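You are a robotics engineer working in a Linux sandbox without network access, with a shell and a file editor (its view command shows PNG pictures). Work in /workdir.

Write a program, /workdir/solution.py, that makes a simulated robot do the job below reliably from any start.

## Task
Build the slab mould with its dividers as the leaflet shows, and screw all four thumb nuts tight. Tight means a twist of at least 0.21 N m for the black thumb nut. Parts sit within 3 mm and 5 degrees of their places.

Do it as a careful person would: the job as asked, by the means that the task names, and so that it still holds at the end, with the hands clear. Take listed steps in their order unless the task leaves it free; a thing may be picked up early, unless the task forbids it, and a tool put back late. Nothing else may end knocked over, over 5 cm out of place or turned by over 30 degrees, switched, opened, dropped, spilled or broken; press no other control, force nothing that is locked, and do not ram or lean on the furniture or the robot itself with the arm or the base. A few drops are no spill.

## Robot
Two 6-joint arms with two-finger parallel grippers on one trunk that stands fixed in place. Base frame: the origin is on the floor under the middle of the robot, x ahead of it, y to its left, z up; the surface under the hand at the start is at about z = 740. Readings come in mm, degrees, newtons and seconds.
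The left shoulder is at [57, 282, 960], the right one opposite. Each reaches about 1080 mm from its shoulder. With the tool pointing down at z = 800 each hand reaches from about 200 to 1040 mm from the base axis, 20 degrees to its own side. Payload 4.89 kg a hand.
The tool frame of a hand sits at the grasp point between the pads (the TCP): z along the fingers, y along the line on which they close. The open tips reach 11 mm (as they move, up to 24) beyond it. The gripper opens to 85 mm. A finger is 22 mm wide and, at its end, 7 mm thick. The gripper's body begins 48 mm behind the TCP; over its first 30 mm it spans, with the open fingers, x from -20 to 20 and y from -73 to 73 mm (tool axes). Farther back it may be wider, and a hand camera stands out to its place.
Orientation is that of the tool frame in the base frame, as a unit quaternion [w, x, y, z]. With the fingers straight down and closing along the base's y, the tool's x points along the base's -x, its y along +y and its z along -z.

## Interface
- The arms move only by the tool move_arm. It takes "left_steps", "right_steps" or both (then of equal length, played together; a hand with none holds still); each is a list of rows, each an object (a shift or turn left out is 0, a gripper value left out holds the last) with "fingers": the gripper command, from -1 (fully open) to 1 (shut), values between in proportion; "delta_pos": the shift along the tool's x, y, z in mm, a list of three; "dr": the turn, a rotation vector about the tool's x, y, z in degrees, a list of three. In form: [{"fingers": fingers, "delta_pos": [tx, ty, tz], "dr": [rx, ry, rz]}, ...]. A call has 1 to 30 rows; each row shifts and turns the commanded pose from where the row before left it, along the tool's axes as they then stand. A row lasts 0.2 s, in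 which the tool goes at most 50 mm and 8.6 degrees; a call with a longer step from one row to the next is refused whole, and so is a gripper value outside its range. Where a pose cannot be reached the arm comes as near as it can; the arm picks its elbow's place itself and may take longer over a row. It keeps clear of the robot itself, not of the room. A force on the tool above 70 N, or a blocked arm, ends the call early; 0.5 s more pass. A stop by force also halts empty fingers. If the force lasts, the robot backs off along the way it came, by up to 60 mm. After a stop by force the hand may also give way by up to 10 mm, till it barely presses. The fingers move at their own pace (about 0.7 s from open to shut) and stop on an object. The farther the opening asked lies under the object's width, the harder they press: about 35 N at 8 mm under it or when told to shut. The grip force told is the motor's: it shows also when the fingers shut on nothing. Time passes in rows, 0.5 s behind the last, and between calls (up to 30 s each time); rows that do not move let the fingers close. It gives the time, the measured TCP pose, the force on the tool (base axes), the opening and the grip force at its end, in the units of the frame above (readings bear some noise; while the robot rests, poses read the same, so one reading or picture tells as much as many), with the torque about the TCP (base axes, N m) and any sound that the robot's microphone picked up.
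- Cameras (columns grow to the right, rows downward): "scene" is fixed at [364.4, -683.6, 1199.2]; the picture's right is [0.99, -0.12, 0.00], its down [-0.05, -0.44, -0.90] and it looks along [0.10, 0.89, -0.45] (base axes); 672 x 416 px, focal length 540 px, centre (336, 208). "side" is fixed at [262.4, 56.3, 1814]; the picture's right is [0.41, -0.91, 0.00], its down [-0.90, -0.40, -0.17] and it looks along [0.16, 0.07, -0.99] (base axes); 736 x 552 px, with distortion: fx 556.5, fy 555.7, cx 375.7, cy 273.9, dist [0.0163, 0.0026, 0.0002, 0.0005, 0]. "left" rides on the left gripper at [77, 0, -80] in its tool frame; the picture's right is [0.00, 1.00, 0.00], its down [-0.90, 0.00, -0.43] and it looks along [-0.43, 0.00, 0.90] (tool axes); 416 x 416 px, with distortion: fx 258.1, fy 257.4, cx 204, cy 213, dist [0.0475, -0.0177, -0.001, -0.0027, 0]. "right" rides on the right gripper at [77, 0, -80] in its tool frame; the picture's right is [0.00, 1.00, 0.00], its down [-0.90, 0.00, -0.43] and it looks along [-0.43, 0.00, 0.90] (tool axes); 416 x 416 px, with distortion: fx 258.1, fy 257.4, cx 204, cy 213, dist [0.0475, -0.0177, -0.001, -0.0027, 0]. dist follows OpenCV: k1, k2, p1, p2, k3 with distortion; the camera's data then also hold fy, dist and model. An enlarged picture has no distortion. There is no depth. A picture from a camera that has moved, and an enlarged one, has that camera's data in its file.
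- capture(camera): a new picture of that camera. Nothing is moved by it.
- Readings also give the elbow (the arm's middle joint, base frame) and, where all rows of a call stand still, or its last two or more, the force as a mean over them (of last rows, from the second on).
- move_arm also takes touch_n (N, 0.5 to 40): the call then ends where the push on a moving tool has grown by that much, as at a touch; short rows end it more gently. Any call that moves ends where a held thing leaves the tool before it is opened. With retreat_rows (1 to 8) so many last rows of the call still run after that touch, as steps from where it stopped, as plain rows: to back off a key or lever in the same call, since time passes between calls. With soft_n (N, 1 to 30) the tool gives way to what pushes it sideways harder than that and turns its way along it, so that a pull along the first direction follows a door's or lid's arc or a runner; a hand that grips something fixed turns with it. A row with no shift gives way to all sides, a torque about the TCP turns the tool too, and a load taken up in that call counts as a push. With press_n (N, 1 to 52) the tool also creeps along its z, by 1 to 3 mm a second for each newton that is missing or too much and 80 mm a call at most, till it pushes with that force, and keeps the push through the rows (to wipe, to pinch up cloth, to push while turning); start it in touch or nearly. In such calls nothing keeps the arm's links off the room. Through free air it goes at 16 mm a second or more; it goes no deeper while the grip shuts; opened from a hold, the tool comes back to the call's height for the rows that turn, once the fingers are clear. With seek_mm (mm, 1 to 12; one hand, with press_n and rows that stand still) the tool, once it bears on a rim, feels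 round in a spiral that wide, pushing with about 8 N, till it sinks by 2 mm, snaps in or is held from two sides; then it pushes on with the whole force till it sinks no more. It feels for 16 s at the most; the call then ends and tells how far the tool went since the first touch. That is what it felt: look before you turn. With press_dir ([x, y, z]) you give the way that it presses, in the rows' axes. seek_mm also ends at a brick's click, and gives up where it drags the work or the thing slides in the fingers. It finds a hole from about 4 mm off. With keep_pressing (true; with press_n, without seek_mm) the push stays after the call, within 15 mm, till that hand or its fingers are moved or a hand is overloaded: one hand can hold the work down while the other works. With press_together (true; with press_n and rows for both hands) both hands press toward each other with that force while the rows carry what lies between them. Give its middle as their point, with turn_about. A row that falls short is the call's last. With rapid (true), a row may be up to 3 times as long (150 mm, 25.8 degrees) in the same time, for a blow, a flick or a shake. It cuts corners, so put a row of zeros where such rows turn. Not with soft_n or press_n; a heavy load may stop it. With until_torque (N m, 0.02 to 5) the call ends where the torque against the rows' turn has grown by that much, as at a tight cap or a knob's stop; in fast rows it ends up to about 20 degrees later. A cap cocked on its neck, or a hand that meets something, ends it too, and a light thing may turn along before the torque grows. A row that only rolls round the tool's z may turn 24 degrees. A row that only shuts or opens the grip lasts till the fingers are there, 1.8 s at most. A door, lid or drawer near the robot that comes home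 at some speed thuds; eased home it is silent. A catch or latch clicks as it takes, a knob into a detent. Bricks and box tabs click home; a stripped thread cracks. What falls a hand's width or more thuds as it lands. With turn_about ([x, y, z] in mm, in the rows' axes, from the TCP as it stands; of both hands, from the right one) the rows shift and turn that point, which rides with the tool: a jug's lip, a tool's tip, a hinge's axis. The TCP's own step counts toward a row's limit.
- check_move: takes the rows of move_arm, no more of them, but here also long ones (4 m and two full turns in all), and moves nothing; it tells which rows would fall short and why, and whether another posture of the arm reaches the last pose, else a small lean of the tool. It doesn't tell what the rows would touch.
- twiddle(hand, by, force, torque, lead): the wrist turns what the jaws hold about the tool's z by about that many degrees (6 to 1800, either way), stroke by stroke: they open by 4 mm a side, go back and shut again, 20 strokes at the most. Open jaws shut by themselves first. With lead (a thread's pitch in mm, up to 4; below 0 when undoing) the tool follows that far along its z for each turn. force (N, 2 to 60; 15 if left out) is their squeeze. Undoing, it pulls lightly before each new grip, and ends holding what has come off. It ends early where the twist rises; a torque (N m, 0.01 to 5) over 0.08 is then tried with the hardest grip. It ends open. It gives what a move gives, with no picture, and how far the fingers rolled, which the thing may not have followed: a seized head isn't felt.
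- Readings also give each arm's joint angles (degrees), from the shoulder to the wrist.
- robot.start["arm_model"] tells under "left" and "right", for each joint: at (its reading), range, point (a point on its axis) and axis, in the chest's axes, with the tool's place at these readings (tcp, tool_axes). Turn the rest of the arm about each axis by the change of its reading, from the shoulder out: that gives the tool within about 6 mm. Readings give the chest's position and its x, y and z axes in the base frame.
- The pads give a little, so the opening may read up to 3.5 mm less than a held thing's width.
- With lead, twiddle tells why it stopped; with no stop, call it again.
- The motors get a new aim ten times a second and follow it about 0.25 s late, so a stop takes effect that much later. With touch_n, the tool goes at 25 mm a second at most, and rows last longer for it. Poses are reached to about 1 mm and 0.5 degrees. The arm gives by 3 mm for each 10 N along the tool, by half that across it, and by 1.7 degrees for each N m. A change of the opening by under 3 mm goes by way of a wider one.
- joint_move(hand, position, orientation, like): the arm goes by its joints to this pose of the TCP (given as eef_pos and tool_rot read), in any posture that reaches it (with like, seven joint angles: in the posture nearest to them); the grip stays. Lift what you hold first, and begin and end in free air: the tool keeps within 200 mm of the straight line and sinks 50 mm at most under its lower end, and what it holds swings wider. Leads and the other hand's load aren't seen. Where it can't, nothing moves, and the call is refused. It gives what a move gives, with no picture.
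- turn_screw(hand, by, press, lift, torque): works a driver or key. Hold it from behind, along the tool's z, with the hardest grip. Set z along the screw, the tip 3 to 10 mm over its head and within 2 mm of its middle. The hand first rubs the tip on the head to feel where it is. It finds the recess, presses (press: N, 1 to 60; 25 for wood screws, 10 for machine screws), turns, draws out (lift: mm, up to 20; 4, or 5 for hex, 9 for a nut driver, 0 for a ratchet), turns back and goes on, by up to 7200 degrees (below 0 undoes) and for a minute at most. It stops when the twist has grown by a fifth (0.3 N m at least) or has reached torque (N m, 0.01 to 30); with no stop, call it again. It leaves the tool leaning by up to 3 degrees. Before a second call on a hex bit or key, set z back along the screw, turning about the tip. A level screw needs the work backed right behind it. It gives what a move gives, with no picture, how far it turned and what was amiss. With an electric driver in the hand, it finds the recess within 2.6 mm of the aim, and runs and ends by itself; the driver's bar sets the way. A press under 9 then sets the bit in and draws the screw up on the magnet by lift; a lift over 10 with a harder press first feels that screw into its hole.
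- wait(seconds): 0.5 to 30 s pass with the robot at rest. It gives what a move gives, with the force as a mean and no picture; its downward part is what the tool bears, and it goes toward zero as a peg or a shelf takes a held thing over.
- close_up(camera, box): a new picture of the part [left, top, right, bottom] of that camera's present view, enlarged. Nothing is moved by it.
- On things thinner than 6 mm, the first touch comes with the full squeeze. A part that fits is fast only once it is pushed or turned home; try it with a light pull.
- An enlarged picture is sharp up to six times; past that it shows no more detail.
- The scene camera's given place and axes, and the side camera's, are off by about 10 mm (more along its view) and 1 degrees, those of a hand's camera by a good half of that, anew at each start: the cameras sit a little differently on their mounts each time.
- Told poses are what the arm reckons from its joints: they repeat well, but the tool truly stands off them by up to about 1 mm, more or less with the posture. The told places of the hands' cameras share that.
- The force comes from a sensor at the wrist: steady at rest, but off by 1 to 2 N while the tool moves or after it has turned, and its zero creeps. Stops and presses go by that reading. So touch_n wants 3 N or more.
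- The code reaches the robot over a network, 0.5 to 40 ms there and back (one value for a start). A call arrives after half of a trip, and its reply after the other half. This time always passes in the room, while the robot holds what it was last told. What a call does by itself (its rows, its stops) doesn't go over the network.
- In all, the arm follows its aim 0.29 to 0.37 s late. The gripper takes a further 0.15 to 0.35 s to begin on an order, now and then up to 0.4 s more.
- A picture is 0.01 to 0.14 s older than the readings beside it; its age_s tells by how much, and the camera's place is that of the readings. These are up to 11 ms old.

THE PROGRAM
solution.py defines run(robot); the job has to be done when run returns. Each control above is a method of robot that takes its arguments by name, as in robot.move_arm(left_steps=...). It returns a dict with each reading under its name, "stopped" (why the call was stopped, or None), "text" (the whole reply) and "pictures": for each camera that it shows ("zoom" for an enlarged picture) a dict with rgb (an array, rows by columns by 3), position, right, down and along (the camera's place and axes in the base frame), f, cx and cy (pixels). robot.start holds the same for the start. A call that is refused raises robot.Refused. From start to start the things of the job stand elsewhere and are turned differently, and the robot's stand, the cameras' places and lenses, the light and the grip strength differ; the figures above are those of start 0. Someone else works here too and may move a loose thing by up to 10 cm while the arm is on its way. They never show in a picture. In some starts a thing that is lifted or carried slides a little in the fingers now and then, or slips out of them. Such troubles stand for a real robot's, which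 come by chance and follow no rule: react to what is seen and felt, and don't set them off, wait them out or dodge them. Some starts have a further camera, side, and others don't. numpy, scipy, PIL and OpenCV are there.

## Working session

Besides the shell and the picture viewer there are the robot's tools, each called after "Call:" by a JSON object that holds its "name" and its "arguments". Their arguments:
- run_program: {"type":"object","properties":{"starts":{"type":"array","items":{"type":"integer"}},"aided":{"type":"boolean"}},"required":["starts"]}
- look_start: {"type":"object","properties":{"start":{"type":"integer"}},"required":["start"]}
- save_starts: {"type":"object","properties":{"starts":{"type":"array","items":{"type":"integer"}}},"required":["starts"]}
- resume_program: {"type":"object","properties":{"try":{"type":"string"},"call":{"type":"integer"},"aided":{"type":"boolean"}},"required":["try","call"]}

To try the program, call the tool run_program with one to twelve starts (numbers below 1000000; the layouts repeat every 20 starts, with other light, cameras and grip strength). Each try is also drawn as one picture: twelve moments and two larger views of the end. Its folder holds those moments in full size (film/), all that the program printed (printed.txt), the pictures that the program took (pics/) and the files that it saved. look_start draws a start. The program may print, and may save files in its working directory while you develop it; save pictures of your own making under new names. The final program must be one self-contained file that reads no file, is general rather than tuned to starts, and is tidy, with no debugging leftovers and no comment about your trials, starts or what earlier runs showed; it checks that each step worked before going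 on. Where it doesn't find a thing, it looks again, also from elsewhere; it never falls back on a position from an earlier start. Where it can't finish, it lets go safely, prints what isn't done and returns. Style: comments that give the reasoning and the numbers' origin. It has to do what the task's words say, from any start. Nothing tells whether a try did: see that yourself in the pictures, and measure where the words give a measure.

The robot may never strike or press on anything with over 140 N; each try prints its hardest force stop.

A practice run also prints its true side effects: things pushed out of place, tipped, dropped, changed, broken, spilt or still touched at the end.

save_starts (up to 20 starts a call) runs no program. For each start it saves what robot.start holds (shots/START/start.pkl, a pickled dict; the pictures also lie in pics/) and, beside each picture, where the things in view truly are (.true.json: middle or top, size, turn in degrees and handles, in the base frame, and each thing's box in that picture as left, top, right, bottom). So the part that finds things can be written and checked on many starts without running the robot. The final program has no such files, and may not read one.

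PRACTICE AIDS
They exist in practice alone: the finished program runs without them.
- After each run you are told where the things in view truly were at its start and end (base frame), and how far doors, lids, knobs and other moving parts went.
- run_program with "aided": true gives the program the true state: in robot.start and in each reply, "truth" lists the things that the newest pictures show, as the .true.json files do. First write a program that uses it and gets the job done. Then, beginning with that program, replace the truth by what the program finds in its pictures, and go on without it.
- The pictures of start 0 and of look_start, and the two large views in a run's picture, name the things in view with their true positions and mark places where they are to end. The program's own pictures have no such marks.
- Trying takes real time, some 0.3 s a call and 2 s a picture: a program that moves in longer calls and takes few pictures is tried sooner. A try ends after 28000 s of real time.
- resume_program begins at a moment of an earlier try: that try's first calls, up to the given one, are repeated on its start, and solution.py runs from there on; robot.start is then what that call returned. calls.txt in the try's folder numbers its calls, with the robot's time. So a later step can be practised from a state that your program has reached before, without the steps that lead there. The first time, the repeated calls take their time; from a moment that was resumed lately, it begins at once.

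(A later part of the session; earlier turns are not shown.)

```bash
cd /workdir && cat src/c_vision.py src/d_fit.py
```

```text
# ---------------------------------------------------------------------------- pictures

TABLE_COLOUR = np.array([80.0, 98.0, 114.0])    # the table's blue at an average exposure


class View:
    """An undistorted picture, with the camera's told pose and the error of its mount."""

    def __init__(self, picture, mount, gains):
        self.rgb = (picture["rgb"] * gains).astype(np.float32)
        axes = np.stack([picture["right"], picture["down"], picture["along"]], axis=1)
        self.told = np.eye(4)
        self.told[:3, :3] = Rotation.from_matrix(axes).as_matrix()
        self.told[:3, 3] = picture["position"]
        self.mount = mount
        self.focal = picture["f"]
        # The told centre counts from the picture's corner, arrays from the first pixel's middle.
        self.centre = np.array([picture["cx"], picture["cy"]]) - 0.5

    @property
    def camera(self):
        return self.told @ self.mount

    def slopes(self, points):
        """The points' directions from the camera, as right and down over along."""
        local = apply(inv(self.camera), points)
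        return local[..., :2] / np.maximum(local[..., 2:], 1e-3)

    def colours(self, points):
        """The colours seen at a two-dimensional array of points; NaN outside the picture."""
        pixels = (self.slopes(points) * self.focal + self.centre).astype(np.float32)
        return cv2.remap(self.rgb, pixels[..., 0], pixels[..., 1], cv2.INTER_LINEAR,
                         borderMode=cv2.BORDER_CONSTANT, borderValue=(np.nan,) * 3)


def white_balance(rgb, otherwise):
    """Factors that undo a picture's exposure and colour cast, going by the table's blue."""
    pixels = rgb.reshape(-1, 3).astype(float)
    red, green, blue = pixels.T
    table = (blue > 1.15 * red) & (blue > 1.05 * green) & (green > 1.05 * red) & (green > 35)
    return TABLE_COLOUR / np.median(pixels[table], axis=0) if table.mean() > 0.1 else otherwise


def ramp(value, low, high):
    return np.clip((value - low) / (high - low), 0, 1)


def likeness(rgb, what):
    """How much each colour is that of a kind's top face, of the liner or of the table.

    Hue picks the material. Brightness then sets a top face apart from the sides under it,
    which get about two thirds of its light.
    """
    red, green, blue = np.moveaxis(np.nan_to_num(rgb) + 1.0, -1, 0)
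    wood = ramp(red / blue, 1.2, 1.4)
    what = what.upright if isinstance(what, Kind) else what
    if what == "table":
        return ramp(blue / red, 1.15, 1.3) * ramp(blue / green, 1.0, 1.08) * ramp(green / red, 1.0, 1.1)
    if what in ("liner", "shaded liner"):
        lit = ramp(green, 50, 80) if what == "liner" else ramp(green, 18, 30)
        return ramp(red / green, 1.02, 1.1) * ramp(blue / green, 1.08, 1.18) * lit
    if what is LONG_WALL:
        return wood * ramp(green / red, 0.73, 0.79) * red / 210
    if what is SHORT_WALL:
        return wood * ramp(green / red, 0.82, 0.77) * red / 210
    if what is BATTEN:
        return ramp(red / blue, 1.1, 1.3) * ramp(green / red, 0.86, 0.8) * ramp(red, 215, 180) * ramp(red, 60, 110)
    if what is SHORT_DIVIDER:
        return ramp(green / red, 1.2, 1.4) * ramp(green / blue, 0.92, 0.98) * green / 200
    low, high = np.minimum(np.minimum(red, green), blue), np.maximum(np.maximum(red, green), blue)
    if what is LONG_DIVIDER or what == "white":
        return ramp(low / high, 0.75, 0.85) * low / 220
    return np.maximum(ramp(low / high, 0.76, 0.86) * ramp(high, 150, 120), ramp(high, 40, 28)) * (high > 1)


class Plan:
    """A map of one level plane, stitched from views; each spot from the view most overhead."""

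    def __init__(self, views, z, low, high, cell):
        self.z, self.low, self.cell = z, np.array(low, float), cell
        x, y = np.meshgrid(np.arange(low[0], high[0], cell), np.arange(low[1], high[1], cell))
        self.points = np.stack([x, y, np.full_like(x, z)], axis=-1)
        self.rgb = np.full(self.points.shape, np.nan, np.float32)
        nearest = np.full(x.shape, np.inf)
        for view in views:
            rgb = view.colours(self.points)
            right, down = np.moveaxis(view.slopes(self.points), -1, 0)
            # The open fingers fill the picture's lower corners, the palm its lower edge.
            clear = ((down < 0.08) | (np.abs(right) < 0.26)) & (down < 0.68)
            offset = np.linalg.norm(self.points[..., :2] - view.camera[:2, 3], axis=-1)
            better = clear & np.isfinite(rgb[..., 0]) & (offset < nearest)
            self.rgb[better], nearest[better] = rgb[better], offset[better]

    def likeness(self, what):
        return likeness(self.rgb, what).astype(np.float32)

    def _disc(self, width):
        return cv2.getStructuringElement(cv2.MORPH_ELLIPSE, (int(width / self.cell) | 1,) * 2)

    def _patches(self, what, solid):
        """A mask of the patches of a colour that are at least `solid` wide."""
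        return cv2.morphologyEx((self.likeness(what) > 0.6).astype(np.uint8), cv2.MORPH_OPEN, self._disc(solid))

    def _hull(self, patches, margin):
        mask = np.zeros_like(patches)
        if patches.any():
            cv2.fillConvexPoly(mask, cv2.convexHull(cv2.findNonZero(patches)), 1)
        return cv2.dilate(mask, self._disc(2 * margin)) > 0

    def table(self, margin):
        """A mask of the table's blue top with all that stands on it, and a margin round it."""
        return self._hull(self._patches("table", 10), margin)

    def leaflet(self):
        """A mask of the leaflet: the largest group of broad white patches over the table."""
        patches = self._patches("white", 20) * self.table(0)
        if patches.any():
            count, labels = cv2.connectedComponents(cv2.dilate(patches, self._disc(70)))
            patches *= labels == np.bincount(labels[patches > 0], minlength=count).argmax()
        return self._hull(patches, 8)

    def liner(self):
        """The liner's pose, from the rectangle round its purple; None if none has its size."""
        # Dividers cut the liner into shaded fields, up to 30 mm apart as seen.
        for colour, bridge in (("liner", 4), ("liner", 30), ("shaded liner", 30)):
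            size = int(bridge / self.cell) | 1
            joined = cv2.morphologyEx(self._patches(colour, 6), cv2.MORPH_CLOSE, np.ones((size, size), np.uint8))
            for contour in cv2.findContours(joined, cv2.RETR_EXTERNAL, cv2.CHAIN_APPROX_SIMPLE)[0]:
                middle, sides, turn = cv2.minAreaRect(contour)
                if abs(max(sides) * self.cell - 214) < 18 and abs(min(sides) * self.cell - 156) < 15:
                    turn += 0 if sides[0] > sides[1] else 90
                    return pose(*(self.low + np.array(middle) * self.cell), self.z, turn % 180)
        return None

    def find(self, kind, allowed):
        """(score, pose) of the things of a kind that stand within a mask, the best first."""
        strength = self.likeness(kind) * allowed
        score, turn = self._discs(strength) if kind is NUT else self._bars(strength, kind)
        found = []
        while score.max() > 0.25 and len(found) < 6:
            best = np.unravel_index(score.argmax(), score.shape)
            place = pose(*self.points[best], turn[best])
            found.append((float(score[best]), place))
            local = np.abs(apply(inv(place), self.points))
            score[(local[..., 0] < kind.length * 0.8) & (local[..., 1] < kind.width / 2 + 18)] = 0
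        return found

    def _discs(self, strength):
        """Per spot: a nut-sized disc's likeness less that of the ring round it."""
        half = int(26 / self.cell)
        radius = np.hypot(*np.mgrid[-half:half + 1, -half:half + 1]) * self.cell
        disc, ring = radius < 13, (radius > 19) & (radius < 26)
        kernel = (disc / disc.sum() - 1.5 * ring / ring.sum()).astype(np.float32)
        return cv2.filter2D(strength, -1, kernel), np.zeros_like(strength)

    def _bars(self, strength, kind):
        """Per spot: the score and turn of the bar that fits best.

        A bar has its colour in all four quarters of its length, a broad one in three strips of
        each, and less of it beyond both sides and both ends.
        """
        score, turns = np.zeros_like(strength), np.zeros_like(strength)
        rows, columns = np.nonzero(strength > 0.3)
        if len(rows) < 20:
            return score, turns
        middle, radius = cv2.minEnclosingCircle(np.c_[columns, rows].astype(np.float32))
        size = int(2 * radius + 40 / self.cell)
        length, width, band = kind.length / self.cell, kind.width / self.cell, 4 / self.cell
        strips = (-0.33, 0, 0.33) if kind.width > 40 else (0,)

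        def mean(image, long, wide, *offsets):
            blurred = cv2.blur(image, (int(long) | 1, int(wide) | 1))
            return [np.roll(blurred, (round(dy), round(dx)), (0, 1)) for dx, dy in offsets]

        for turn in np.arange(0, 180, 1.0 if kind.width < 10 else 2.0):
            warp = cv2.getRotationMatrix2D(middle, turn, 1.0)
            warp[:, 2] += size / 2 - np.array(middle)
            image = cv2.warpAffine(strength, warp, (size, size))
            quarters = mean(image, 0.23 * length, 0.7 * width / len(strips),
                            *[(x * length, y * width) for x in (-0.36, -0.12, 0.12, 0.36) for y in strips])
            inside = np.minimum.reduce(quarters)
            sides = mean(image, 0.9 * length, band, (0, width / 2 + band), (0, -width / 2 - band))
            ends = mean(image, band, 0.7 * width, (length / 2 + 1.5 * band, 0), (-length / 2 - 1.5 * band, 0))
            around = sides + ends
            fit = (inside - sum(around) / 4) * (np.maximum.reduce(around) < 0.9 * inside)
            fit = cv2.warpAffine(fit, warp, strength.shape[::-1], flags=cv2.INTER_LINEAR | cv2.WARP_INVERSE_MAP)
            turns[fit > score] = turn
            score = np.maximum(score, fit)
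        return score, turns


# ---------------------------------------------------------------------------- fitting outlines

# Which of a pose's six numbers (shift x, y, z; turn about x, y, z) a fit may change.
SHIFT, LEVEL, LEVEL_AND_HEIGHT, IN_FINGERS = (0, 1), (0, 1, 5), (0, 1, 2, 5), (0, 1, 2, 4, 5)


class Edges:
    """What one view shows across an outline, `reach` to either side of each of its points.

    strength tells, per point and offset, how sharply the colour leaves that of the top face.
    That colour is known by `what` the thing is; with `local`, it is taken from just inside each point.
    """

    def __init__(self, view, frame, outline, what, reach, local):
        points = apply(frame, outline[:, :3])
        camera = view.camera[:3, 3]
        self.pixel = float(np.median(np.linalg.norm(points - camera, axis=1))) / view.focal
        step = max(self.pixel / 2, reach / 80)
        blur = max(1.2 * self.pixel, step)
        count = int((reach + 3 * blur) / step) + 1
        self.offsets = np.arange(-count, count + 1) * step
        normals = outline[:, 3:] @ frame[:3, :2].T
        lines = points[:, None] + self.offsets[:, None] * normals[:, None]
        sideways = np.cross(normals, frame[:3, 2])[:, None]
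        rgb = np.mean([view.colours(lines + s * sideways) for s in (-0.3, 0, 0.3)], axis=0)
        seen = np.isfinite(rgb[:, np.abs(self.offsets) < 4 * blur]).all(axis=(1, 2))
        self.outline, rgb = outline[seen], rgb[seen]
        self.rays = (points[seen] - camera) @ frame[:3, :3]
        self.strength = np.zeros(rgb.shape[:2], np.float32)
        if seen.any():
            like = likeness(rgb, what)
            if local:
                own = rgb[:, self.offsets < -reach].mean(axis=1, keepdims=True)
            else:
                own = np.median(np.nan_to_num(rgb[like >= 0.9 * np.percentile(like, 95)]), axis=0)
            # The difference saturates, so that the top's own edge beats stronger ones beyond it.
            away = 130 * np.tanh(np.linalg.norm(rgb - own, axis=-1) / 130)
            # A chamfer is lit otherwise than the top, so its foot is told by the hue alone.
            chamfered = self.outline[:, 2] < 0
            away[chamfered] = -130 * ramp(like[chamfered], 0, 0.45)
            away = cv2.GaussianBlur(away, (6 * int(blur / step) + 3, 1), blur / step)
            self.strength = np.nan_to_num(np.gradient(away, axis=1)) * (2.5 * blur / step)     # a step's height
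            self.strength[:, np.abs(self.offsets) > reach] = 0

    def levers(self):
        """How far each edge point seems to move along its normal, per mm and degree of the part."""
        normals = self.outline[:, 3:]
        parallax = -np.sum(normals * self.rays[:, :2], axis=1) / self.rays[:, 2]
        shift = np.c_[normals, parallax]
        return np.c_[shift, np.radians(np.cross(self.outline[:, :3], shift))]

    def peaks(self):
        """Each point's strongest edge: its offset, and whether it stands out from the grain."""
        rows = np.arange(len(self.strength))
        best = 1 + self.strength[:, 1:-1].argmax(axis=1)
        before, peak, after = (self.strength[rows, best + k] for k in (-1, 0, 1))
        between = 0.5 * (after - before) / np.maximum(2 * peak - before - after, 1e-6)
        return self.offsets[best] + between * (self.offsets[1] - self.offsets[0]), peak > 12


def vote(edges, search, turns):
    """The level shift and turn, within `search` mm, that lays the outline on the most edges."""
    cell = search / 12
    span = max(np.abs(e.outline[:, :2]).max() for e in edges)
    grid = np.arange(-12, 13) * cell
    steps = np.array(list(itertools.product(grid, grid, np.degrees(grid[::2] / span) if turns else [0.0])))
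    votes = np.zeros(len(steps))
    for e in edges:
        step = e.offsets[1] - e.offsets[0]
        strength = cv2.dilate(np.maximum(e.strength, 0), np.ones((1, int(cell / step) | 1), np.uint8))
        strength += cv2.blur(strength, (int(2 * cell / step) | 1, 1))
        index = np.rint((steps @ e.levers()[:, LEVEL].T - e.offsets[0]) / step).astype(int)
        votes += strength[np.arange(len(strength)), np.clip(index, 0, len(e.offsets) - 1)].sum(axis=1)
    x, y, turn = steps[votes.argmax()]
    return pose(x, y, yaw=turn)


class Fit:
    """The pose at which an outline lies on the edges that the views show.

    With `search`, the guess may be off by that many mm. matches holds, per view, the outline's
    rows that found their edge and that edge's offsets. along and across are the shares that
    did so, of the points in view that fix the part's x and its y.
    """

    def __init__(self, views, frame, outline, what, free, search=0.0, reach=1.5):
        self.pose, self.matches, self.along, self.across = frame, [], 0.0, 0.0

        def measure(distance, local=False):
            found = [(view, Edges(view, self.pose, outline, what, distance, local)) for view in views]
            return [(view, e) for view, e in found if len(e.outline)]

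        if search:
            edges = [e for _, e in measure(1.3 * search)]
            if not edges:
                return
            self.pose = self.pose @ vote(edges, search, 5 in free)
        for distance, local in ((reach, False), (reach, False), (max(0.9, reach / 2), True), (max(0.7, reach / 3), True)):
            found = measure(distance, local)
            if not found:
                return
            levers = np.vstack([e.levers()[:, free] for _, e in found])
            # Bevels make a top face look a little narrower all round; that is fitted as well.
            levers = np.c_[levers, np.ones(len(levers))]
            offsets, clear = map(np.concatenate, zip(*[e.peaks() for _, e in found]))
            pixel = np.concatenate([np.full(len(e.outline), e.pixel) for _, e in found])
            slack = 0.15 + 0.3 * pixel      # rounded edges, and the picture's resolution
            step = np.zeros(len(free) + 1)
            firmness = np.diag([0.5] * len(free) + [1e6 if 2 in free else 30.0])
            for spread in (6, 4, 2, 1, 1, 1):
                weight = clear / slack ** 2 / (1 + ((offsets - levers @ step) / (spread * slack)) ** 2) ** 2
                normal = levers.T @ (levers * weight[:, None]) + firmness
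                step = np.linalg.solve(normal, levers.T @ (weight * offsets))
            full = np.zeros(6)
            full[list(free)] = step[:-1]
            self.growth = step[-1]  #DEV
            before, self.pose = self.pose, self.pose @ nudge(full)
        good = clear & (np.abs(offsets - levers @ step) < 2.5 * slack)
        rows = np.vstack([e.outline for _, e in found])
        lengthwise = np.abs(rows[:, 3]) > 0.7
        self.along = good[lengthwise].sum() / max(lengthwise.sum(), 6)
        self.across = good[~lengthwise].sum() / max(np.sum(~lengthwise), 6)
        spots = apply(before, rows[:, :3] + offsets[:, None] * np.c_[rows[:, 3:], np.zeros(len(rows))])
        owner = np.concatenate([np.full(len(e.outline), k) for k, (_, e) in enumerate(found)])
        self.matches = [(view, rows[good & (owner == k)], spots[good & (owner == k)])
                        for k, (view, _) in enumerate(found)]

    def sure(self, share=0.5):
        return min(self.along, self.across) >= share

    def __str__(self):  #DEV
        return f"{show(self.pose)} along {self.along:.2f} across {self.across:.2f} g {getattr(self, 'growth', 0):.2f}"  #DEV


def find_stud(view, frame, search):
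    """The middle of a stud's tip, within `search` mm of a pose; None if there is none.

    The tip is a mirror, of any grey. It is told by being a flat of one colour, 6 mm across,
    with other colours all round it: those of its chamfer.
    """
    cell, half = 0.1, int(10 * search) + 50
    y, x = np.mgrid[-half:half + 1, -half:half + 1] * cell
    rgb = np.nan_to_num(view.colours(apply(frame, np.stack([x, y, 0 * x], axis=-1))))
    rgb = cv2.GaussianBlur(rgb, (0, 0), 1.0)
    disc = (np.hypot(*np.mgrid[-28:29, -28:29]) * cell < 2.75).astype(np.float32)
    mean = cv2.filter2D(rgb, -1, disc / disc.sum())
    spread = np.sqrt(np.maximum(cv2.filter2D(rgb ** 2, -1, disc / disc.sum()) - mean ** 2, 0).sum(axis=-1))
    rim = [np.roll(rgb, (round(radius * math.sin(turn)), round(radius * math.cos(turn))), (0, 1))
           for turn in np.linspace(0, 2 * math.pi, 24, endpoint=False) for radius in (33, 45)]
    contrast = np.mean([np.tanh(np.linalg.norm(colour - mean, axis=-1) / 25) for colour in rim], axis=0)
    grey = mean.min(axis=-1) > 0.75 * mean.max(axis=-1)
    score = cv2.GaussianBlur(contrast - spread / 30, (0, 0), 1.0) * grey * (np.hypot(x, y) < search)
    best = np.unravel_index(score.argmax(), score.shape)
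    note(f"   stud score {score[best]:.2f} contrast {contrast[best]:.2f} spread {spread[best]:.1f}")  #DEV
    return apply(frame, [x[best], y[best], 0]) if score[best] > 0.55 else None


def near(outline, point, radius):
    return outline[np.linalg.norm(outline[:, :2] - point[:2], axis=1) < radius]


def solve_mount(sightings, mount, liner):
    """The camera mount's error and the liner's pose that best explain all sightings of it.

    A sighting is (told camera pose, outline rows, their directions in the camera's frame).
    """
    def misses(values):
        result = []
        for told, rows, rays in sightings:
            camera = inv(liner @ pose(*values[6:])) @ told @ nudge(values[:6])
            rays = rays @ camera[:3, :3].T
            hits = camera[:3, 3] - rays * (camera[2, 3] / rays[:, 2:])
            result.append(np.sum((hits[:, :2] - rows[:, :2]) * rows[:, 3:], axis=1))
        # The mount is off by some 6 mm and 0.6 degrees; this holds it while views are few.
        return np.concatenate(result + [0.1 * values[:6] / [6, 6, 6, 0.6, 0.6, 0.6]])

    first = np.r_[mount[:3, 3], Rotation.from_matrix(mount[:3, :3]).as_rotvec(degrees=True), np.zeros(4)]
    solution = least_squares(misses, first, loss="soft_l1", f_scale=0.4)
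    return nudge(solution.x[:6]), liner @ pose(*solution.x[6:]), float(np.median(np.abs(solution.fun)))
```

```bash
cd /workdir && cat src/e_hand.py
```

```text
# ---------------------------------------------------------------------------- the hands
# A hand's frame is its tool frame turned so that z points up from the fingers: it equals the
# base's axes when the fingers point down and the camera is on the robot's side.

TOOL_AXES = np.diag([-1.0, 1.0, -1.0])
CAMERA_ON_HAND = np.array([[0, 0.9028, 0.4301, -77], [1, 0, 0, 0], [0, 0.4301, -0.9028, 80], [0, 0, 0, 1]])
CAMERA_LEAN = 25.5          # pitching the hand by this much makes its camera look straight down
PICTURE_SIZE = 416
FULL_GAP = 85.0
TIP_REACH = 24.0            # of the fingertips beyond the TCP, at small openings
WRIST_HEIGHT = 242.0        # of the wrist over the TCP, from the arm's model
WRIST_OFFSET = 127.0        # of the wrist from the arm's plane, from the arm's model


def tip_reach(gap):
    """The fingers swing on links: their tips reach 24 mm beyond the TCP when shut, 11 mm when open."""
    return TIP_REACH - 13 * (gap / FULL_GAP) ** 2


def gripper_outline(gap):
    """Points on the gripper's flanks, in the hand's frame, as measured in a picture from the side."""
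    heights = np.arange(0, 96, 1.5)     # over the fingertips
    flank = np.interp(heights, [0, 7, 37, 44, 60, 95], np.r_[gap / 2 + np.array([7, 13, 13, 32, 37]), 67])
    return np.array([(x * (11 if z < 37 else 18), side * y, z - TIP_REACH)
                     for y, z in zip(flank, heights) for side in (-1, 1) for x in (-1, -0.5, 0, 0.5, 1)])


class Hand:
    def __init__(self, robot, side):
        self.robot, self.side = robot, side
        self.outward = 1 if side == "left" else -1
        self.axis = np.array(robot.start["chest position"]) + robot.start["arm_model"][side]["point"][0]
        self.mount, self.gains = np.eye(4), np.ones(3)
        self.held = None
        self.liner_height = None    # as this hand sees it, once its camera is calibrated
        self._read(robot.start)
        self.aim = self.pose        # the commanded pose, which the rows of a call start from

    def _read(self, reply):
        w, x, y, z = reply[self.side + "_tool_rot"]
        self.pose = np.eye(4)
        self.pose[:3, :3] = Rotation.from_quat([x, y, z, w]).as_matrix() @ TOOL_AXES
        self.pose[:3, 3] = reply[self.side + "_eef_pos"]
        self.gap = reply[self.side + "_finger_gap"]
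        self.force = np.array(reply[self.side + "_force"])
        self.torque = np.array(reply[self.side + "_wrist_torque"])
        self.reply = reply

    @property
    def lens(self):
        """The camera's place in the hand's frame."""
        return (CAMERA_ON_HAND @ self.mount)[:3, 3]

    def stretch(self, goal):
        """The level distance from the arm's axis to its wrist; its links allow up to 900 mm."""
        return float(np.linalg.norm(apply(goal, [0, 0, WRIST_HEIGHT])[:2] - self.axis[:2]))

    def heading(self, goal):
        """The yaw that puts the last joint in the middle of its range of 170 degrees either way."""
        dx, dy = goal[:2, 3] - self.axis[:2]
        return math.degrees(math.atan2(dy, dx) + self.outward * math.asin(min(1.0, WRIST_OFFSET / math.hypot(dx, dy))))

    def can_roll_to(self, goal):
        return abs(wrap(yaw_of(goal) - self.heading(goal))) < 155

    def can_go(self, *goals):
        """Whether the arm gets through these poses without meeting the robot itself."""
        path = []
        for goal in goals:
            path += self.line(path[-1] if path else self.aim, goal, speed=250, turn=45, eased=False)
        return "every row is in reach" in self.robot.check_move(**{self.side + "_steps": self._rows(path)})["text"]

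    def has_lost(self, held):
        """Fingers that are told to shut close up when the part leaves them."""
        return self.gap < held.kind.width / 2 or "left the tool" in (self.reply["stopped"] or "")

    def _rows(self, path):
        rows = []
        for here, there in zip([self.aim] + path, path):
            step = inv(here) @ there
            turn = Rotation.from_matrix(step[:3, :3]).as_rotvec(degrees=True)
            rows.append({"delta_pos": (TOOL_AXES @ step[:3, 3]).tolist(), "dr": (TOOL_AXES @ turn).tolist()})
        return rows

    def follow(self, path, still=2, gap=None, **options):
        """Moves through poses, a row each, and rests for `still` rows. False if it was stopped."""
        rows = self._rows(path) + [{"delta_pos": [0, 0, 0]} for _ in range(still)]
        if gap is not None:
            rows[0]["fingers"] = 1 - 2 * gap / FULL_GAP
        for first in range(0, len(rows), 30):
            self._read(self.robot.move_arm(**{self.side + "_steps": rows[first:first + 30]}, **options))
            if self.reply["stopped"]:
                note("stopped:", self.reply["stopped"])  #DEV
                self.aim = self.pose
            if self.held is not None and self.has_lost(self.held):
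                lost, self.held = self.held, None
                raise Slipped(f"the {lost.kind.name} has slipped out of the fingers")
            if self.reply["stopped"]:
                return False
        self.aim = path[-1] if path else self.aim
        return True

    def line(self, start, goal, speed=45.0, turn=8.0, eased=True):
        """Poses from start to goal, `speed` mm or `turn` degrees a row, within the last joint's range."""
        def numbers(frame):
            yaw, pitch, roll = angles(frame)
            return np.r_[frame[:3, 3], self.heading(frame) + wrap(yaw - self.heading(frame)), pitch, roll]

        first, last = numbers(start), numbers(goal)
        rows = max(np.linalg.norm(last[:3] - first[:3]) / speed, np.abs(last[3:] - first[3:]).sum() / turn)
        steps = np.ones(max(1, math.ceil(rows)))
        if eased and rows > 0.4:
            steps = np.r_[0.3, 0.6, steps[1:], 0.6, 0.3]
        return [pose(*(first + share * (last - first))) for share in np.cumsum(steps) / steps.sum()]

    def go(self, *goals, speed=45.0, gap=None):
        """Moves through free air, by straight lines; raises Trouble if it does not get there."""
        path = []
        for goal in goals:
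            path += self.line(path[-1] if path else self.aim, goal, speed)
        if not self.follow(path, gap=gap):
            raise Trouble(f"the {self.side} arm was stopped on its way: {self.reply['stopped']}")
        # Poses are reached to 1 mm and half a degree; more shows that the aim was lost track of.
        for retry in (True, False):
            miss = inv(goals[-1]) @ self.pose
            if np.linalg.norm(miss[:3, 3]) < 1.8 and np.abs(angles(miss)).max() < 0.8:
                return
            note("missed by", show(miss))  #DEV
            self.aim = self.pose
            if retry and np.linalg.norm(miss[:3, 3]) < 12:
                self.follow(self.line(self.aim, goals[-1], speed))
            elif np.linalg.norm(miss[:3, 3]) > 4:
                raise Trouble(f"the {self.side} arm cannot reach {np.round(goals[-1][:3, 3])}")

    def travel(self, goal, over, gap=None):
        """Goes to a pose by a way that keeps the TCP at least as high as `over` while it moves level."""
        goals = [goal]
        if apart(self.aim, goal) > 8 or abs(yaw_of(self.aim) - yaw_of(goal)) > 8:
            goals = [at_height(self.aim, over)] if self.aim[2, 3] < over - 1 else []
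            goals += [at_height(goal, over), goal] if goal[2, 3] < over - 1 else [goal]
        self.go(*goals, gap=gap)

    def align(self, goal, points, tolerance):
        """Goes to a pose so that points that ride with the hand are within tolerance, level.

        The arm aims in steps of 1 mm and half a degree, on a grid that lies differently after
        each larger move. So the hand backs off and comes in again until the rest is small.
        """
        for attempt in range(9):
            miss = np.abs(apply(inv(goal) @ self.pose, points) - points)[:, :2].max()
            if miss < tolerance + 0.04 * attempt:
                note("  align", attempt, f"{miss:.2f}")  #DEV
                return
            # Part of each miss is taken as an error in the reckoned aim, the rest as the grid's.
            error = inv(self.aim) @ self.pose
            self.aim = self.aim @ pose(*(0.4 * np.r_[error[:3, 3], angles(error)]))
            self.follow([goal @ pose(1.5, 1.5, 4, yaw=2.0), goal])

    def feel(self, goal, speed, touch):
        """Goes toward a pose, `speed` mm a row, till the push has grown by `touch` newtons. True if it did."""
        return not self.follow(self.line(self.aim, goal, speed, eased=False), still=0, touch_n=touch)

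    def feel_down(self, to_z, speed, touch=4.0):
        return self.feel(at_height(self.aim, to_z), speed, touch)

    def tare(self):
        """Takes the force and torque in free air as zero.

        After a turn of the wrist the sensor reads up to 6 N off, until a call that feels for a
        touch; so such a call comes first.
        """
        self.follow([raised(self.aim, 0.2)], still=0, touch_n=20)
        self.follow([], still=3)
        self.zero = self.force, self.torque

    def load(self):
        """The force and the torque on the tool since tare(), in the hand's axes."""
        axes = self.pose[:3, :3]
        return (self.force - self.zero[0]) @ axes, (self.torque - self.zero[1]) @ axes

    def open_to(self, gap):
        self._read(self.robot.move_arm(**{self.side + "_steps": [{"fingers": 1 - 2 * gap / FULL_GAP}]}))

    def twiddle(self, by, torque):
        """Screws a nut down, stroke by stroke. Gives the degrees turned and whether that twist was reached."""
        self._read(self.robot.twiddle(hand=self.side, by=by, force=15, torque=torque, lead=THREAD_PITCH))
        self.aim = self.pose
        return self.reply["fingers rolled"], "rose to the torque" in (self.reply["stopped"] or "")

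    def _picture(self, box):
        return self.robot.close_up(camera=self.side, box=box)["pictures"]["zoom"]

    def look(self):
        """The whole picture. It is asked for as an enlargement, since these have no distortion."""
        picture = self._picture([0, 0, PICTURE_SIZE, PICTURE_SIZE])
        self.gains = white_balance(picture["rgb"], self.gains)
        return View(picture, self.mount, self.gains)

    def zoom(self, points, margin):
        """An enlarged picture of the points, with a margin in mm round them."""
        lens = self.robot.start["pictures"][self.side]
        local = apply(inv(self.pose @ CAMERA_ON_HAND @ self.mount), np.atleast_2d(points))
        depth = np.maximum(local[:, 2:], 20.0)
        slopes = local[:, :2] / depth
        slopes *= 1 + lens["dist"][0] * np.sum(slopes ** 2, axis=1, keepdims=True)
        pixels, rim = slopes * lens["f"] + [lens["cx"], lens["cy"]], margin * lens["f"] / depth
        low = np.clip((pixels - rim).min(axis=0), 0, PICTURE_SIZE)
        high = np.clip((pixels + rim).max(axis=0), 0, PICTURE_SIZE)
        # Enlargements are sharp up to six times.
        size = math.ceil(min(max(np.max(high - low), PICTURE_SIZE / 6), PICTURE_SIZE))
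        left, top = (int(c) for c in np.clip((low + high - size) / 2, 0, PICTURE_SIZE - size))
        return View(self._picture([left, top, left + size, top + size]), self.mount, self.gains)

    def over(self, point, height, yaw=0.0, pitch=0.0, ahead=0.0, aside=0.0):
        """The hand's pose with its camera `height` over a point, which lies `ahead` and `aside` of it."""
        goal = pose(*point, yaw) @ pose(-ahead, -aside, height, pitch=pitch)
        return goal @ pose(*-self.lens)
```

```bash
cd /workdir && sed -n 1,440p src/f_job.py
```

```text
# ---------------------------------------------------------------------------- the job

def show(frame):  #DEV
    return "[%.2f %.2f %.2f | %.2f %.2f %.2f]" % (*frame[:3, 3], *angles(frame))  #DEV


def note(*words):  #DEV
    print(*words, flush=True)  #DEV


MAP_LOW, MAP_HIGH = (170.0, -680.0), (930.0, 840.0)     # the table as far as the arms reach
REACH = 870.0               # Hand.stretch up to which the arm still has room to move
CRAMPED = 280.0             # Hand.stretch under which a hand at the table meets the robot itself
SHOULDER_ROOM = 380.0       # Hand.stretch under which an arm's shoulder is in the other hand's way
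# The leaflet's easel stands behind the base: its foot this far from the mould's middle, and
# reaching at most this far to either side. It leans back by 0.4 mm for each mm of height.
EASEL_FOOT, EASEL_SIDE, EASEL_LEAN = 127.0, 290.0, 0.4
EASEL_ROOM = 150.0          # what that leaves, with 30 mm to spare, at the height of a carried part
MOST_YAW = 125.0            # beyond that the hand's camera stands out toward the easel
# The room's walls stand 360 mm behind the mould and 785 mm to its left. The wrist is 80 mm
# thick, and the left one stands out by 210 mm.
BACK_ROOM, LEFT_ROOM = 280.0, 570.0
# How high over the table a fallen part is looked for: it may lie on the base, the walls, the
# dividers or their rack. Its size in a plan is near enough within 14 mm of the right level.
FALLEN_LEVELS = (0.0, 20.0, 48.0, 76.0)
GIVERS_SHIFT = 55.0         # from a part's middle; that leaves 15 mm between the two grippers
SLIDE = 7.0                 # allowance for a part that has slid down a little in the fingers
# What the fingertips may read on a part that sits: the 3 mm asked for, less the up to 1.5 mm
# that the arm gives when it presses. Below that the part is missing.
SITS_FROM, SITS_TO = -4.0, 1.5
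TIGHT = 0.3                 # N m: the 0.21 asked for, and twice the torque reading's scatter
WOUND_BACK = 85.0           # the hand's yaw on a stud, so that it has room to turn clockwise
ATTEMPTS = 9                # for one part


class Seat:
    """A place on the mould: the part's pose there, in the mould's frame, and what guides it in.

    A guide is (pose of a part that is there already, its kind, a point in that part's frame):
    the middle of a groove or slot. A stud is (pose of its tip, None, its middle).
    """

    def __init__(self, name, kind, place, guides=(), ledges=()):
        self.name, self.kind, self.place, self.guides = name, kind, place, guides
        # How far over its seat the part may catch on something, from the highest down.
        self.ledges = [z - (place[2, 3] - kind.height) for z in ledges]

    def poses(self):
        """A part without grooves fits either way round."""
        return [self.place] if self.kind.grooved else [self.place, self.place @ pose(yaw=180)]


def leaflet():
    """The seats, in one list for each step of the leaflet."""
    def stud(x, y):
        return pose(x * STUD_X, y * STUD_Y, STUD_TOP), None, np.zeros(3)

    def guide(seat, point):
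        local = apply(inv(seat.place), [*point, seat.place[2, 3]])
        return seat.place, seat.kind, local

    long_walls = [Seat(f"{name} long wall", LONG_WALL, pose(0, y * STUD_Y, WALL_TOP, 90 + 90 * y),
                       [stud(-1, y), stud(1, y)], [STUD_TOP, STUD_SHOULDER]) for y, name in ((-1, "far"), (1, "near"))]
    short_walls = [Seat(f"{name} short wall", SHORT_WALL, pose(x * SHORT_WALL_X, 0, WALL_TOP, 90 * x),
                        [guide(wall, (x * SHORT_WALL_X, y * (STUD_Y - 7.5))) for wall, y in zip(long_walls, (-1, 1))],
                        [WALL_TOP]) for x, name in ((-1, "right"), (1, "left"))]
    long_dividers = [Seat(f"{name} long divider", LONG_DIVIDER, pose(0, y * LONG_DIVIDER_Y, DIVIDER_TOP),
                          [guide(wall, (x * (SHORT_WALL_X - 5.5), y * LONG_DIVIDER_Y))
                           for wall, x in zip(short_walls, (-1, 1))],
                          [WALL_TOP]) for y, name in ((-1, "far"), (1, "near"))]
    # Chamfers guide the short dividers on all sides, so the studs place them well enough.
    near_studs = [stud(-1, 1), stud(1, 1)]
    short_dividers = [Seat(f"short divider {k + 1}", SHORT_DIVIDER, pose(x, 0, DIVIDER_TOP, 90),
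                           near_studs, [DIVIDER_TOP, WALL_TOP, DIVIDER_TOP / 2])
                      for k, x in enumerate(SHORT_DIVIDER_X)]
    batten_top = WALL_TOP + BATTEN.height
    battens = [Seat(f"{name} batten", BATTEN, pose(x * STUD_X, 0, batten_top, 90),
                    near_studs, [STUD_TOP, STUD_SHOULDER]) for x, name in ((-1, "right"), (1, "left"))]
    # The nuts go on from left to right, so that each arm can take those on its own side.
    nuts = [[Seat(f"{depth} {side} thumb nut", NUT, pose(x * STUD_X, y * STUD_Y, batten_top + NUT.height),
                  [stud(x, y)], [STUD_TOP])]
            for x, side in ((1, "left"), (-1, "right")) for y, depth in ((-1, "far"), (1, "near"))]
    return [long_walls, short_walls, long_dividers, short_dividers, battens, *nuts]


class Held:
    """A part in a hand, or under it: its pose in the hand's frame, and where it came from."""

    def __init__(self, hand, kind, place, gripped=False):
        self.hand, self.kind, self.origin = hand, kind, place
        self.in_hand = inv(hand.pose) @ place
        if gripped:     # the flat pads centre the part and set it square
            yaw, pitch, _ = angles(self.in_hand)
            self.in_hand = pose(self.in_hand[0, 3], 0, self.in_hand[2, 3], 180 * round(yaw / 180), pitch)

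    def sight(self, free, search):
        """The fit of the part's outline in a new picture, and its pose in the hand by that."""
        hand, outline = self.hand, self.kind.outline
        if self.kind is not NUT:
            # The camera sees the part from beside the fingers to a little behind itself. Of the
            # edges across the part, only those below the camera are taken.
            x = apply(self.in_hand, outline[:, :3])[:, 0] - hand.lens[0]
            seen = (x > -22) & (x < np.where(np.abs(outline[:, 4]) > 0.99, -hand.lens[0] - 16, 20))
            if self.kind.width < 10:
                # A sheet's side, seen at a glancing angle, can pass for its top: that edge is left out.
                seen &= outline[:, 4] * apply(inv(self.in_hand), hand.lens)[1] < self.kind.width / 2 + 0.3
            outline = outline[seen]
        view = hand.zoom(apply(hand.pose @ self.in_hand, outline[:, :3]), 8)
        frame = view.told @ inv(CAMERA_ON_HAND)     # a picture tells the hand's pose with more digits
        fit = Fit([view], frame @ self.in_hand, outline, self.kind, free, search)
        note("  sight", show(inv(self.in_hand) @ inv(frame) @ fit.pose), f"{fit.along:.2f} {fit.across:.2f} g {getattr(fit, 'growth', 0):.2f}", "gap", hand.gap)  #DEV
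        return fit, inv(frame) @ fit.pose

    def is_gripped(self):
        """Checks the grip by the opening and by eye, and takes the part's place between the pads from that."""
        if not self.kind.width - 3.5 < self.hand.gap < self.kind.width + 2:
            return False
        fit, in_hand = self.sight(SHIFT, 3)
        self.in_hand[1, 3] = in_hand[1, 3]
        return fit.across > 0.5

    def feet(self):
        return apply(self.in_hand, [(x * self.kind.length / 2, 0, -self.kind.height) for x in (-1, 1)])

    def loaded_end(self, force, torque):
        """Which end bears a push from below: 1 or -1 along the hand's x, 0 for both."""
        lever = -1000 * torque[1] / max(force[2], 1.0) - self.in_hand[0, 3]
        return int(np.sign(lever)) if abs(lever) > self.kind.length / 4 else 0

    def search(self, aim, force, end):
        """Poses of the hand that move a caught end round in rings, while the other end stays.

        A ring begins where a chamfer would push the part: along the sideways force.
        """
        middle = pose(self.in_hand[0, 3])
        first = math.atan2(force[1], force[0])
        for radius in (1.0, 1.8, 2.6):
            for turn in first + np.linspace(0, 2 * math.pi, 8, endpoint=False):
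                x, y = radius * math.cos(turn), radius * math.sin(turn)
                swing = math.degrees(end * y / self.kind.length)
                yield aim @ middle @ pose(x, y / 2 if end else y, 0, swing) @ inv(middle)


class Job:
    def __init__(self, robot):
        self.robot = robot
        self.left, self.right = Hand(robot, "left"), Hand(robot, "right")
        self.active = None
        self.mould = None
        self.home = None        # the mould's middle where it was first seen; the room is reckoned from it
        self.overview = []
        self.guesses = {}       # for each kind, where loose parts were seen
        self.dropped = False    # whether a part has slipped out since the last one was fitted
        self.steps = leaflet()
        self.done = []

    @property
    def table(self):
        return 740.0 if self.mould is None else self.mould[2, 3] - LINER_OVER_TABLE

    @property
    def clear(self):
        """The height of the TCP at which open fingers pass over all parts, nuts on the studs too."""
        return self.table + 145

    def open_seats(self):
        return [seat for step in self.steps for seat in step if seat not in self.done]

    # ------------------------------------------------------------------------ getting about

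    def other(self, hand):
        return self.left if hand is self.right else self.right

    def parking(self, hand, upright=False):
        """Out at its own side; or folded upright, which turns the arm's shoulder away from the table."""
        if upright:
            return pose(260, 280 * hand.outward, 1360)
        y = min(520.0, (0.0 if self.home is None else self.home[1]) + LEFT_ROOM - 140) if hand is self.left else -520.0
        return pose(420, y, 1040, yaw_of(hand.aim) if hand.held else 0)

    def park(self, hand, upright=False):
        hand.travel(self.parking(hand, upright), over=950)

    def use(self, hand, spot=None):
        """Clears the other arm out of this hand's way, also to a spot; calibrates its camera at its first use."""
        other = self.other(hand)
        upright = spot is not None and other.stretch(spot) < SHOULDER_ROOM
        if apart(other.aim, self.parking(other, upright)) > 5:
            if self.active is hand:
                self.park(hand)
            self.park(other, upright)
        self.active = hand
        if hand.liner_height is None:
            self.calibrate(hand)
        self.mould = at_height(self.mould, hand.liner_height)
        return hand

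    def carry_height(self, held):
        """The TCP's height at which the part's foot passes 30 mm over the nuts on the studs."""
        return self.table + 130 + held.kind.height - held.in_hand[2, 3]

    def move(self, hand, goal, gap=None):
        """Takes a hand, and what it holds, over all parts to a pose, keeping in front of the easel."""
        over = self.carry_height(hand.held) if hand.held else self.clear
        ends = hand.held.feet() if hand.held else np.array([(0, y, 0) for y in (-50, 50)])
        limit = self.home[0] + EASEL_ROOM
        stops = []
        if abs(yaw_of(goal) - yaw_of(hand.aim)) > 25:
            x, y, z = hand.aim[:3, 3]
            x = min(x, limit - np.linalg.norm(ends[:, :2], axis=1).max())
            stops = [pose(x, y, z, yaw_of(end)) for end in (hand.aim, goal)]
        if abs(goal[1, 3] - hand.aim[1, 3]) > 60:
            for end in [goal] if stops else [hand.aim, goal]:
                excess = apply(end, ends)[:, 0].max() - limit
                stops += [shifted(end, -excess)] if excess > 0 else []
        for stop in stops:
            hand.travel(at_height(stop, max(stop[2, 3], over)), over)
        hand.travel(goal, over, gap)

    def within_room(self, goal):
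        """A viewing pose, drawn in as far as it takes to keep the hand off the easel and the walls."""
        x, y, z = goal[:3, 3] - (*self.home, self.table)
        excess = apply(goal, [0, 0, WRIST_HEIGHT])[0] - self.home[0] - BACK_ROOM
        if abs(y) < EASEL_SIDE + 80:
            excess = max(excess, x + 45 - EASEL_FOOT - EASEL_LEAN * z)
        return shifted(goal, -max(excess, 0), -max(y + 50 - LEFT_ROOM, 0))

    def can_take(self, hand, goal):
        return hand.stretch(goal) < REACH and abs(yaw_of(goal)) < MOST_YAW and hand.can_roll_to(goal)

    # ------------------------------------------------------------------------ looking round

    def look_down(self, hand, x, y):
        """A picture from 420 mm over the table, above the easel; it covers some 320 by 600 mm."""
        goal = hand.over((x, y, self.table), 420, pitch=12)
        hand.travel(goal if self.home is None else self.within_room(goal), over=self.table + 210, gap=FULL_GAP)
        return hand.look()

    def find_mould(self, hand):
        """Finds the liner from high up, looking where it was last and then all over the table."""
        spots = [(540, 90), (420, -60), (420, 300), (660, 300), (660, -60)]
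        if self.mould is not None:
            spots.insert(0, (self.mould[0, 3] + 10, self.mould[1, 3]))
        for x, y in spots:
            x = min(x, hand.axis[0] + math.sqrt(max(740 ** 2 - (y - hand.axis[1]) ** 2, 300 ** 2)))
            view = self.look_down(hand, x, y)
            guess = Plan([view], self.table + LINER_OVER_TABLE, MAP_LOW, MAP_HIGH, 2.0).liner()
            if guess is not None:
                fit = Fit([view], guess, LINER_OUTLINE, "liner", LEVEL, search=8, reach=5)
                note("mould", fit)  #DEV
                self.mould = fit.pose if fit.sure() else guess
                self.home = self.mould[:2, 3] if self.home is None else self.home
                return
        raise Trouble("the mould base is not to be seen")

    def calibrate(self, hand):
        """Finds how the hand's camera really sits, from views of the liner at many poses.

        Heights tell the camera's lean, shifts its turn, yaws its place beside the fingers and
        pitches its place along them. The poses change little by little, so each view is foreseen well enough.
        """
        hand.mount = np.eye(4)
        self.find_mould(hand)
        turn = yaw_of(self.mould) - 90
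        corners = [(x, y, 0) for x in (-107, 107) for y in (-78, 78)]
        sightings = []
        for yaw, pitch, height, aside in ((0, 0, 400, 0), (0, 0, 220, 0), (0, -20, 240, 0), (30, 10, 260, 0),
                                          (80, 0, 230, 0), (80, 0, 380, 0), (0, 14, 300, -120), (0, 14, 300, 120),
                                          (-80, 0, 380, 0), (-80, 0, 230, 0)):
            ahead = height * math.tan(math.radians(14 - 0.9 * pitch))
            goal = hand.over(self.mould[:3, 3], height, turn + yaw, pitch, ahead, aside)
            excess = max(0.0, hand.stretch(goal) - 820)     # a stretched arm looks from nearer itself
            goal[:2, 3] -= excess * (goal[:2, 3] - hand.axis[:2]) / np.linalg.norm(goal[:2, 3] - hand.axis[:2])
            hand.travel(goal, over=self.clear)
            rough = Fit([hand.look()], self.mould, LINER_OUTLINE, "liner", LEVEL_AND_HEIGHT, search=12, reach=7)
            views = [hand.zoom(apply(rough.pose, corner), 30) for corner in corners]
            fit = Fit(views, rough.pose, LINER_OUTLINE, "liner", range(6), reach=3)
            for view, rows, spots in fit.matches:
                sightings.append((view.told, rows, apply(inv(view.camera), spots)))
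            hand.mount, self.mould, miss = solve_mount(sightings, hand.mount, self.mould)
        note("calib", show(hand.mount), show(self.mould), f"{miss:.3f}")  #DEV
        if miss > 0.5:
            raise Trouble(f"the {hand.side} camera's views of the liner do not agree")
        hand.liner_height = self.mould[2, 3]

    def survey(self):
        """Pictures of the whole table, in two rows, each hand taking its own side."""
        views = []
        for hand in (self.right, self.left) if self.active is self.right else (self.left, self.right):
            self.use(hand)
            near_y, far_y = self.home[1] + np.array((150, 400) if hand is self.left else (-160, -400))
            for x, y in ((650, near_y), (400, near_y), (400, far_y), (650, far_y)):
                views.append(self.look_down(hand, x, y))
        self.overview, self.guesses = views, {}

    def on_liner(self, kind, points):
        """Whether points lie where a wall may stand on the liner, between the seats of the walls."""
        local = np.abs(apply(inv(self.mould), points))
        return kind.grooved & (local[..., 0] < kind.length / 2 + 18) & (local[..., 1] < 70)

    def at_rest(self, kind, place):
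        """The pose, at the height at which a loose part's top is at that spot. A fallen one may lie at any."""
        if kind is not kind.upright:
            return place
        return at_height(place, self.table + kind.rest + LINER_OVER_TABLE * self.on_liner(kind, place[:3, 3]))

    def loose_parts(self, plan, kind, allowed=True):
        """(score, pose) of the parts of a kind that a plan shows, other than those fitted; the best first."""
        # The table's rim is of the long walls' wood; other parts may lie over it.
        mask = plan.table(0 if kind.upright is LONG_WALL else 24)
        if kind is kind.upright:
            local = np.abs(apply(inv(self.mould), plan.points))
            off_mould = (local[..., 0] > BASE_SIZE[0] / 2 + 4) | (local[..., 1] > BASE_SIZE[1] / 2 + 8)
            mask = mask & off_mould | self.on_liner(kind, plan.points)
        found = []
        for score, place in plan.find(kind, mask & allowed):
            behind, aside = place[:2, 3] - self.home
            on_easel = behind > EASEL_FOOT and abs(aside) < 170
            if behind < BACK_ROOM and abs(aside) < LEFT_ROOM + 30 and not on_easel:
                found.append((score, place))
        return found

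    def guesses_for(self, kind):
        """Where the overview shows parts of a kind, in the order in which they are to be taken."""
        if kind in self.guesses:
            return self.guesses[kind]
        if kind is kind.upright:
            plan = Plan(self.overview, self.table + kind.rest, MAP_LOW, MAP_HIGH, 2.0)
            found = self.loose_parts(plan, kind, ~plan.leaflet())
            places = [place for _, place in found]
            count = sum(seat.kind is kind for seat in self.open_seats())
            # Nuts go from left to right; other parts from the outside in, which makes room for the next.
            likely = sorted(places[:count], key=lambda p: -p[1, 3] if kind is NUT else -apart(p, self.mould))
            places = likely + places[count:count + 1]
        else:
            plans = [Plan(self.overview, self.table + kind.rest + z, MAP_LOW, MAP_HIGH, 3.0) for z in FALLEN_LEVELS]
            found = [item for plan in plans for item in self.loose_parts(plan, kind) if item[0] > 0.4]
            places = []
            for _, place in sorted(found, key=lambda item: -item[0]):
                if len(places) < 3 and all(apart(place, better) > 60 for better in places):
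                    places.append(place)
        note("guesses", kind.name, [(round(s, 2), *np.round(p[:3, 3]).tolist()) for s, p in found])  #DEV
        self.guesses[kind] = places
        return places

    def find_part(self, seats):
        """A hand, and the shape and exact pose of a loose part for these seats; that pose becomes the first guess.

        If no guess holds, all the table is looked at again, also for parts that have fallen over.
        One that was dropped may lie in the way of others, so it comes first.
        """
        kind = seats[0].kind
        for again in (False, True):
            if again or not self.overview:
                self.survey()
            for shape in filter(None, (kind.fallen, kind) if self.dropped else (kind, kind.fallen if again else None)):
                guesses = self.guesses_for(shape)
                while guesses:
                    hand = self.use(self.choose_hand(guesses[0], seats), guesses[0])
                    if (place := self.inspect(hand, shape, guesses[0])) is not None:
                        guesses[0] = place
                        return hand, shape, place
                    guesses.pop(0)
        raise Trouble(f"no loose {kind.name} is to be seen")

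    def viewpoint(self, hand, kind, guess):
        """A pose that the arm can take to see all of a part, at best from straight above; or None."""
        height = 210 if kind is NUT else 290 if kind is LONG_WALL or kind is not kind.upright else 250
        along, lean = (0, 0) if kind is NUT else (wrap(yaw_of(guess), 180), 18)
        back, across = (along - math.copysign(turn, along) for turn in (180, 90))
        slant = 0.35 * height
        for yaw, pitch, ahead in ((along, lean, 0), (along, 0, slant), (back, lean, 0), (back, 0, slant),
                                  (across, 0, slant)):
            goal = self.within_room(hand.over(guess[:3, 3], height, yaw, pitch, ahead))
            if self.can_take(hand, goal) and hand.can_go(goal):
                return goal
        return None

    def inspect(self, hand, kind, guess):
        """Looks closely at a part. Its exact pose, or None if none is thereabouts."""
        for _ in range(3):
            guess = self.at_rest(kind, guess)
            if (goal := self.viewpoint(hand, kind, guess)) is None:
                return None
            self.move(hand, goal, gap=FULL_GAP)
            views = [hand.look()]
            levels = [guess[2, 3]] if kind is kind.upright else self.table + kind.rest + np.array(FALLEN_LEVELS)
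            plans = [Plan(views, z, guess[:2, 3] - 260, guess[:2, 3] + 260, 1.5) for z in levels]
            found = [(score - apart(place, guess) / 150, place)
                     for plan in plans for score, place in self.loose_parts(plan, kind) if score > 0.35]
            if not found:
                return None
            place = self.at_rest(kind, max(found, key=lambda item: item[0])[1])
            note("inspect", kind.name, show(guess), "->", show(place), [round(s, 2) for s, _ in found])  #DEV
            if apart(place, guess) < 15 and (kind is NUT or abs(wrap(yaw_of(place) - yaw_of(guess), 180)) < 8):
                break
            guess = place
        if kind is NUT:
            views, free = [hand.zoom(place[:3, 3], 25)], SHIFT
        else:
            halves = [[(0, 0, 0), (x * kind.length / 2, 0, 0)] for x in (-1, 1)]
            views, free = [hand.zoom(apply(place, half), kind.width / 2 + 8) for half in halves], LEVEL_AND_HEIGHT
        # Grooves and slots tell which way round a part is. A fallen part's height is known only roughly.
        turns = (0, 180) if kind.grooved or kind is not kind.upright else (0,)
        lifts, reach = ((0,), 1.5) if kind is kind.upright else ((-20, -10, 0, 10), 3.0)
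        fits = [Fit(views, place @ pose(0, 0, lift, turn), kind.outline, kind, free, search=5, reach=reach)
                for turn in turns for lift in lifts]
        best = max(fits, key=lambda fit: fit.along + fit.across)
        note("  fits", best, [(round(f.along, 2), round(f.across, 2), round(f.pose[2, 3])) for f in fits])  #DEV
        return self.at_rest(kind, best.pose) if best.sure(0.7) else None

    # ------------------------------------------------------------------------ picking up

    def choose_hand(self, guess, seats):
        """The hand that has to stretch least for a part and the nearest of its seats."""
        def stretch(hand):
            if hand.stretch(guess) < CRAMPED:
                return REACH
            return max(hand.stretch(guess), min(hand.stretch(self.mould @ seat.place) for seat in seats))

        # A change of hands takes time, so the one at work goes on while it has room to spare.
        if stretch(self.active) < REACH - 90:
            return self.active
        return min((self.left, self.right), key=stretch)

    def room(self, grip, gap):
        """How far the gripper, at a pose and opening, stays from the mould as it stands by now."""
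        points = apply(inv(self.mould) @ grip, gripper_outline(gap))
        boxes = [(np.eye(4), BASE_SIZE)] + [(seat.place, (seat.kind.length, seat.kind.width)) for seat in self.done]
        boxes += [(pose(x * STUD_X, y * STUD_Y, STUD_TOP), (8, 8)) for x in (-1, 1) for y in (-1, 1)]
        room = math.inf
        for top, size in boxes:
            local = apply(inv(top), points)
            outside = np.maximum(np.abs(local[local[:, 2] < 1.5, :2]) - np.array(size) / 2, 0)
            room = np.linalg.norm(outside, axis=1).min(initial=room)
        return room

    def ways(self, hand, kind, place, seats):
        """The ways to take a part to a seat, as (the hand's pose on the part, seat, the part's pose in it).
```

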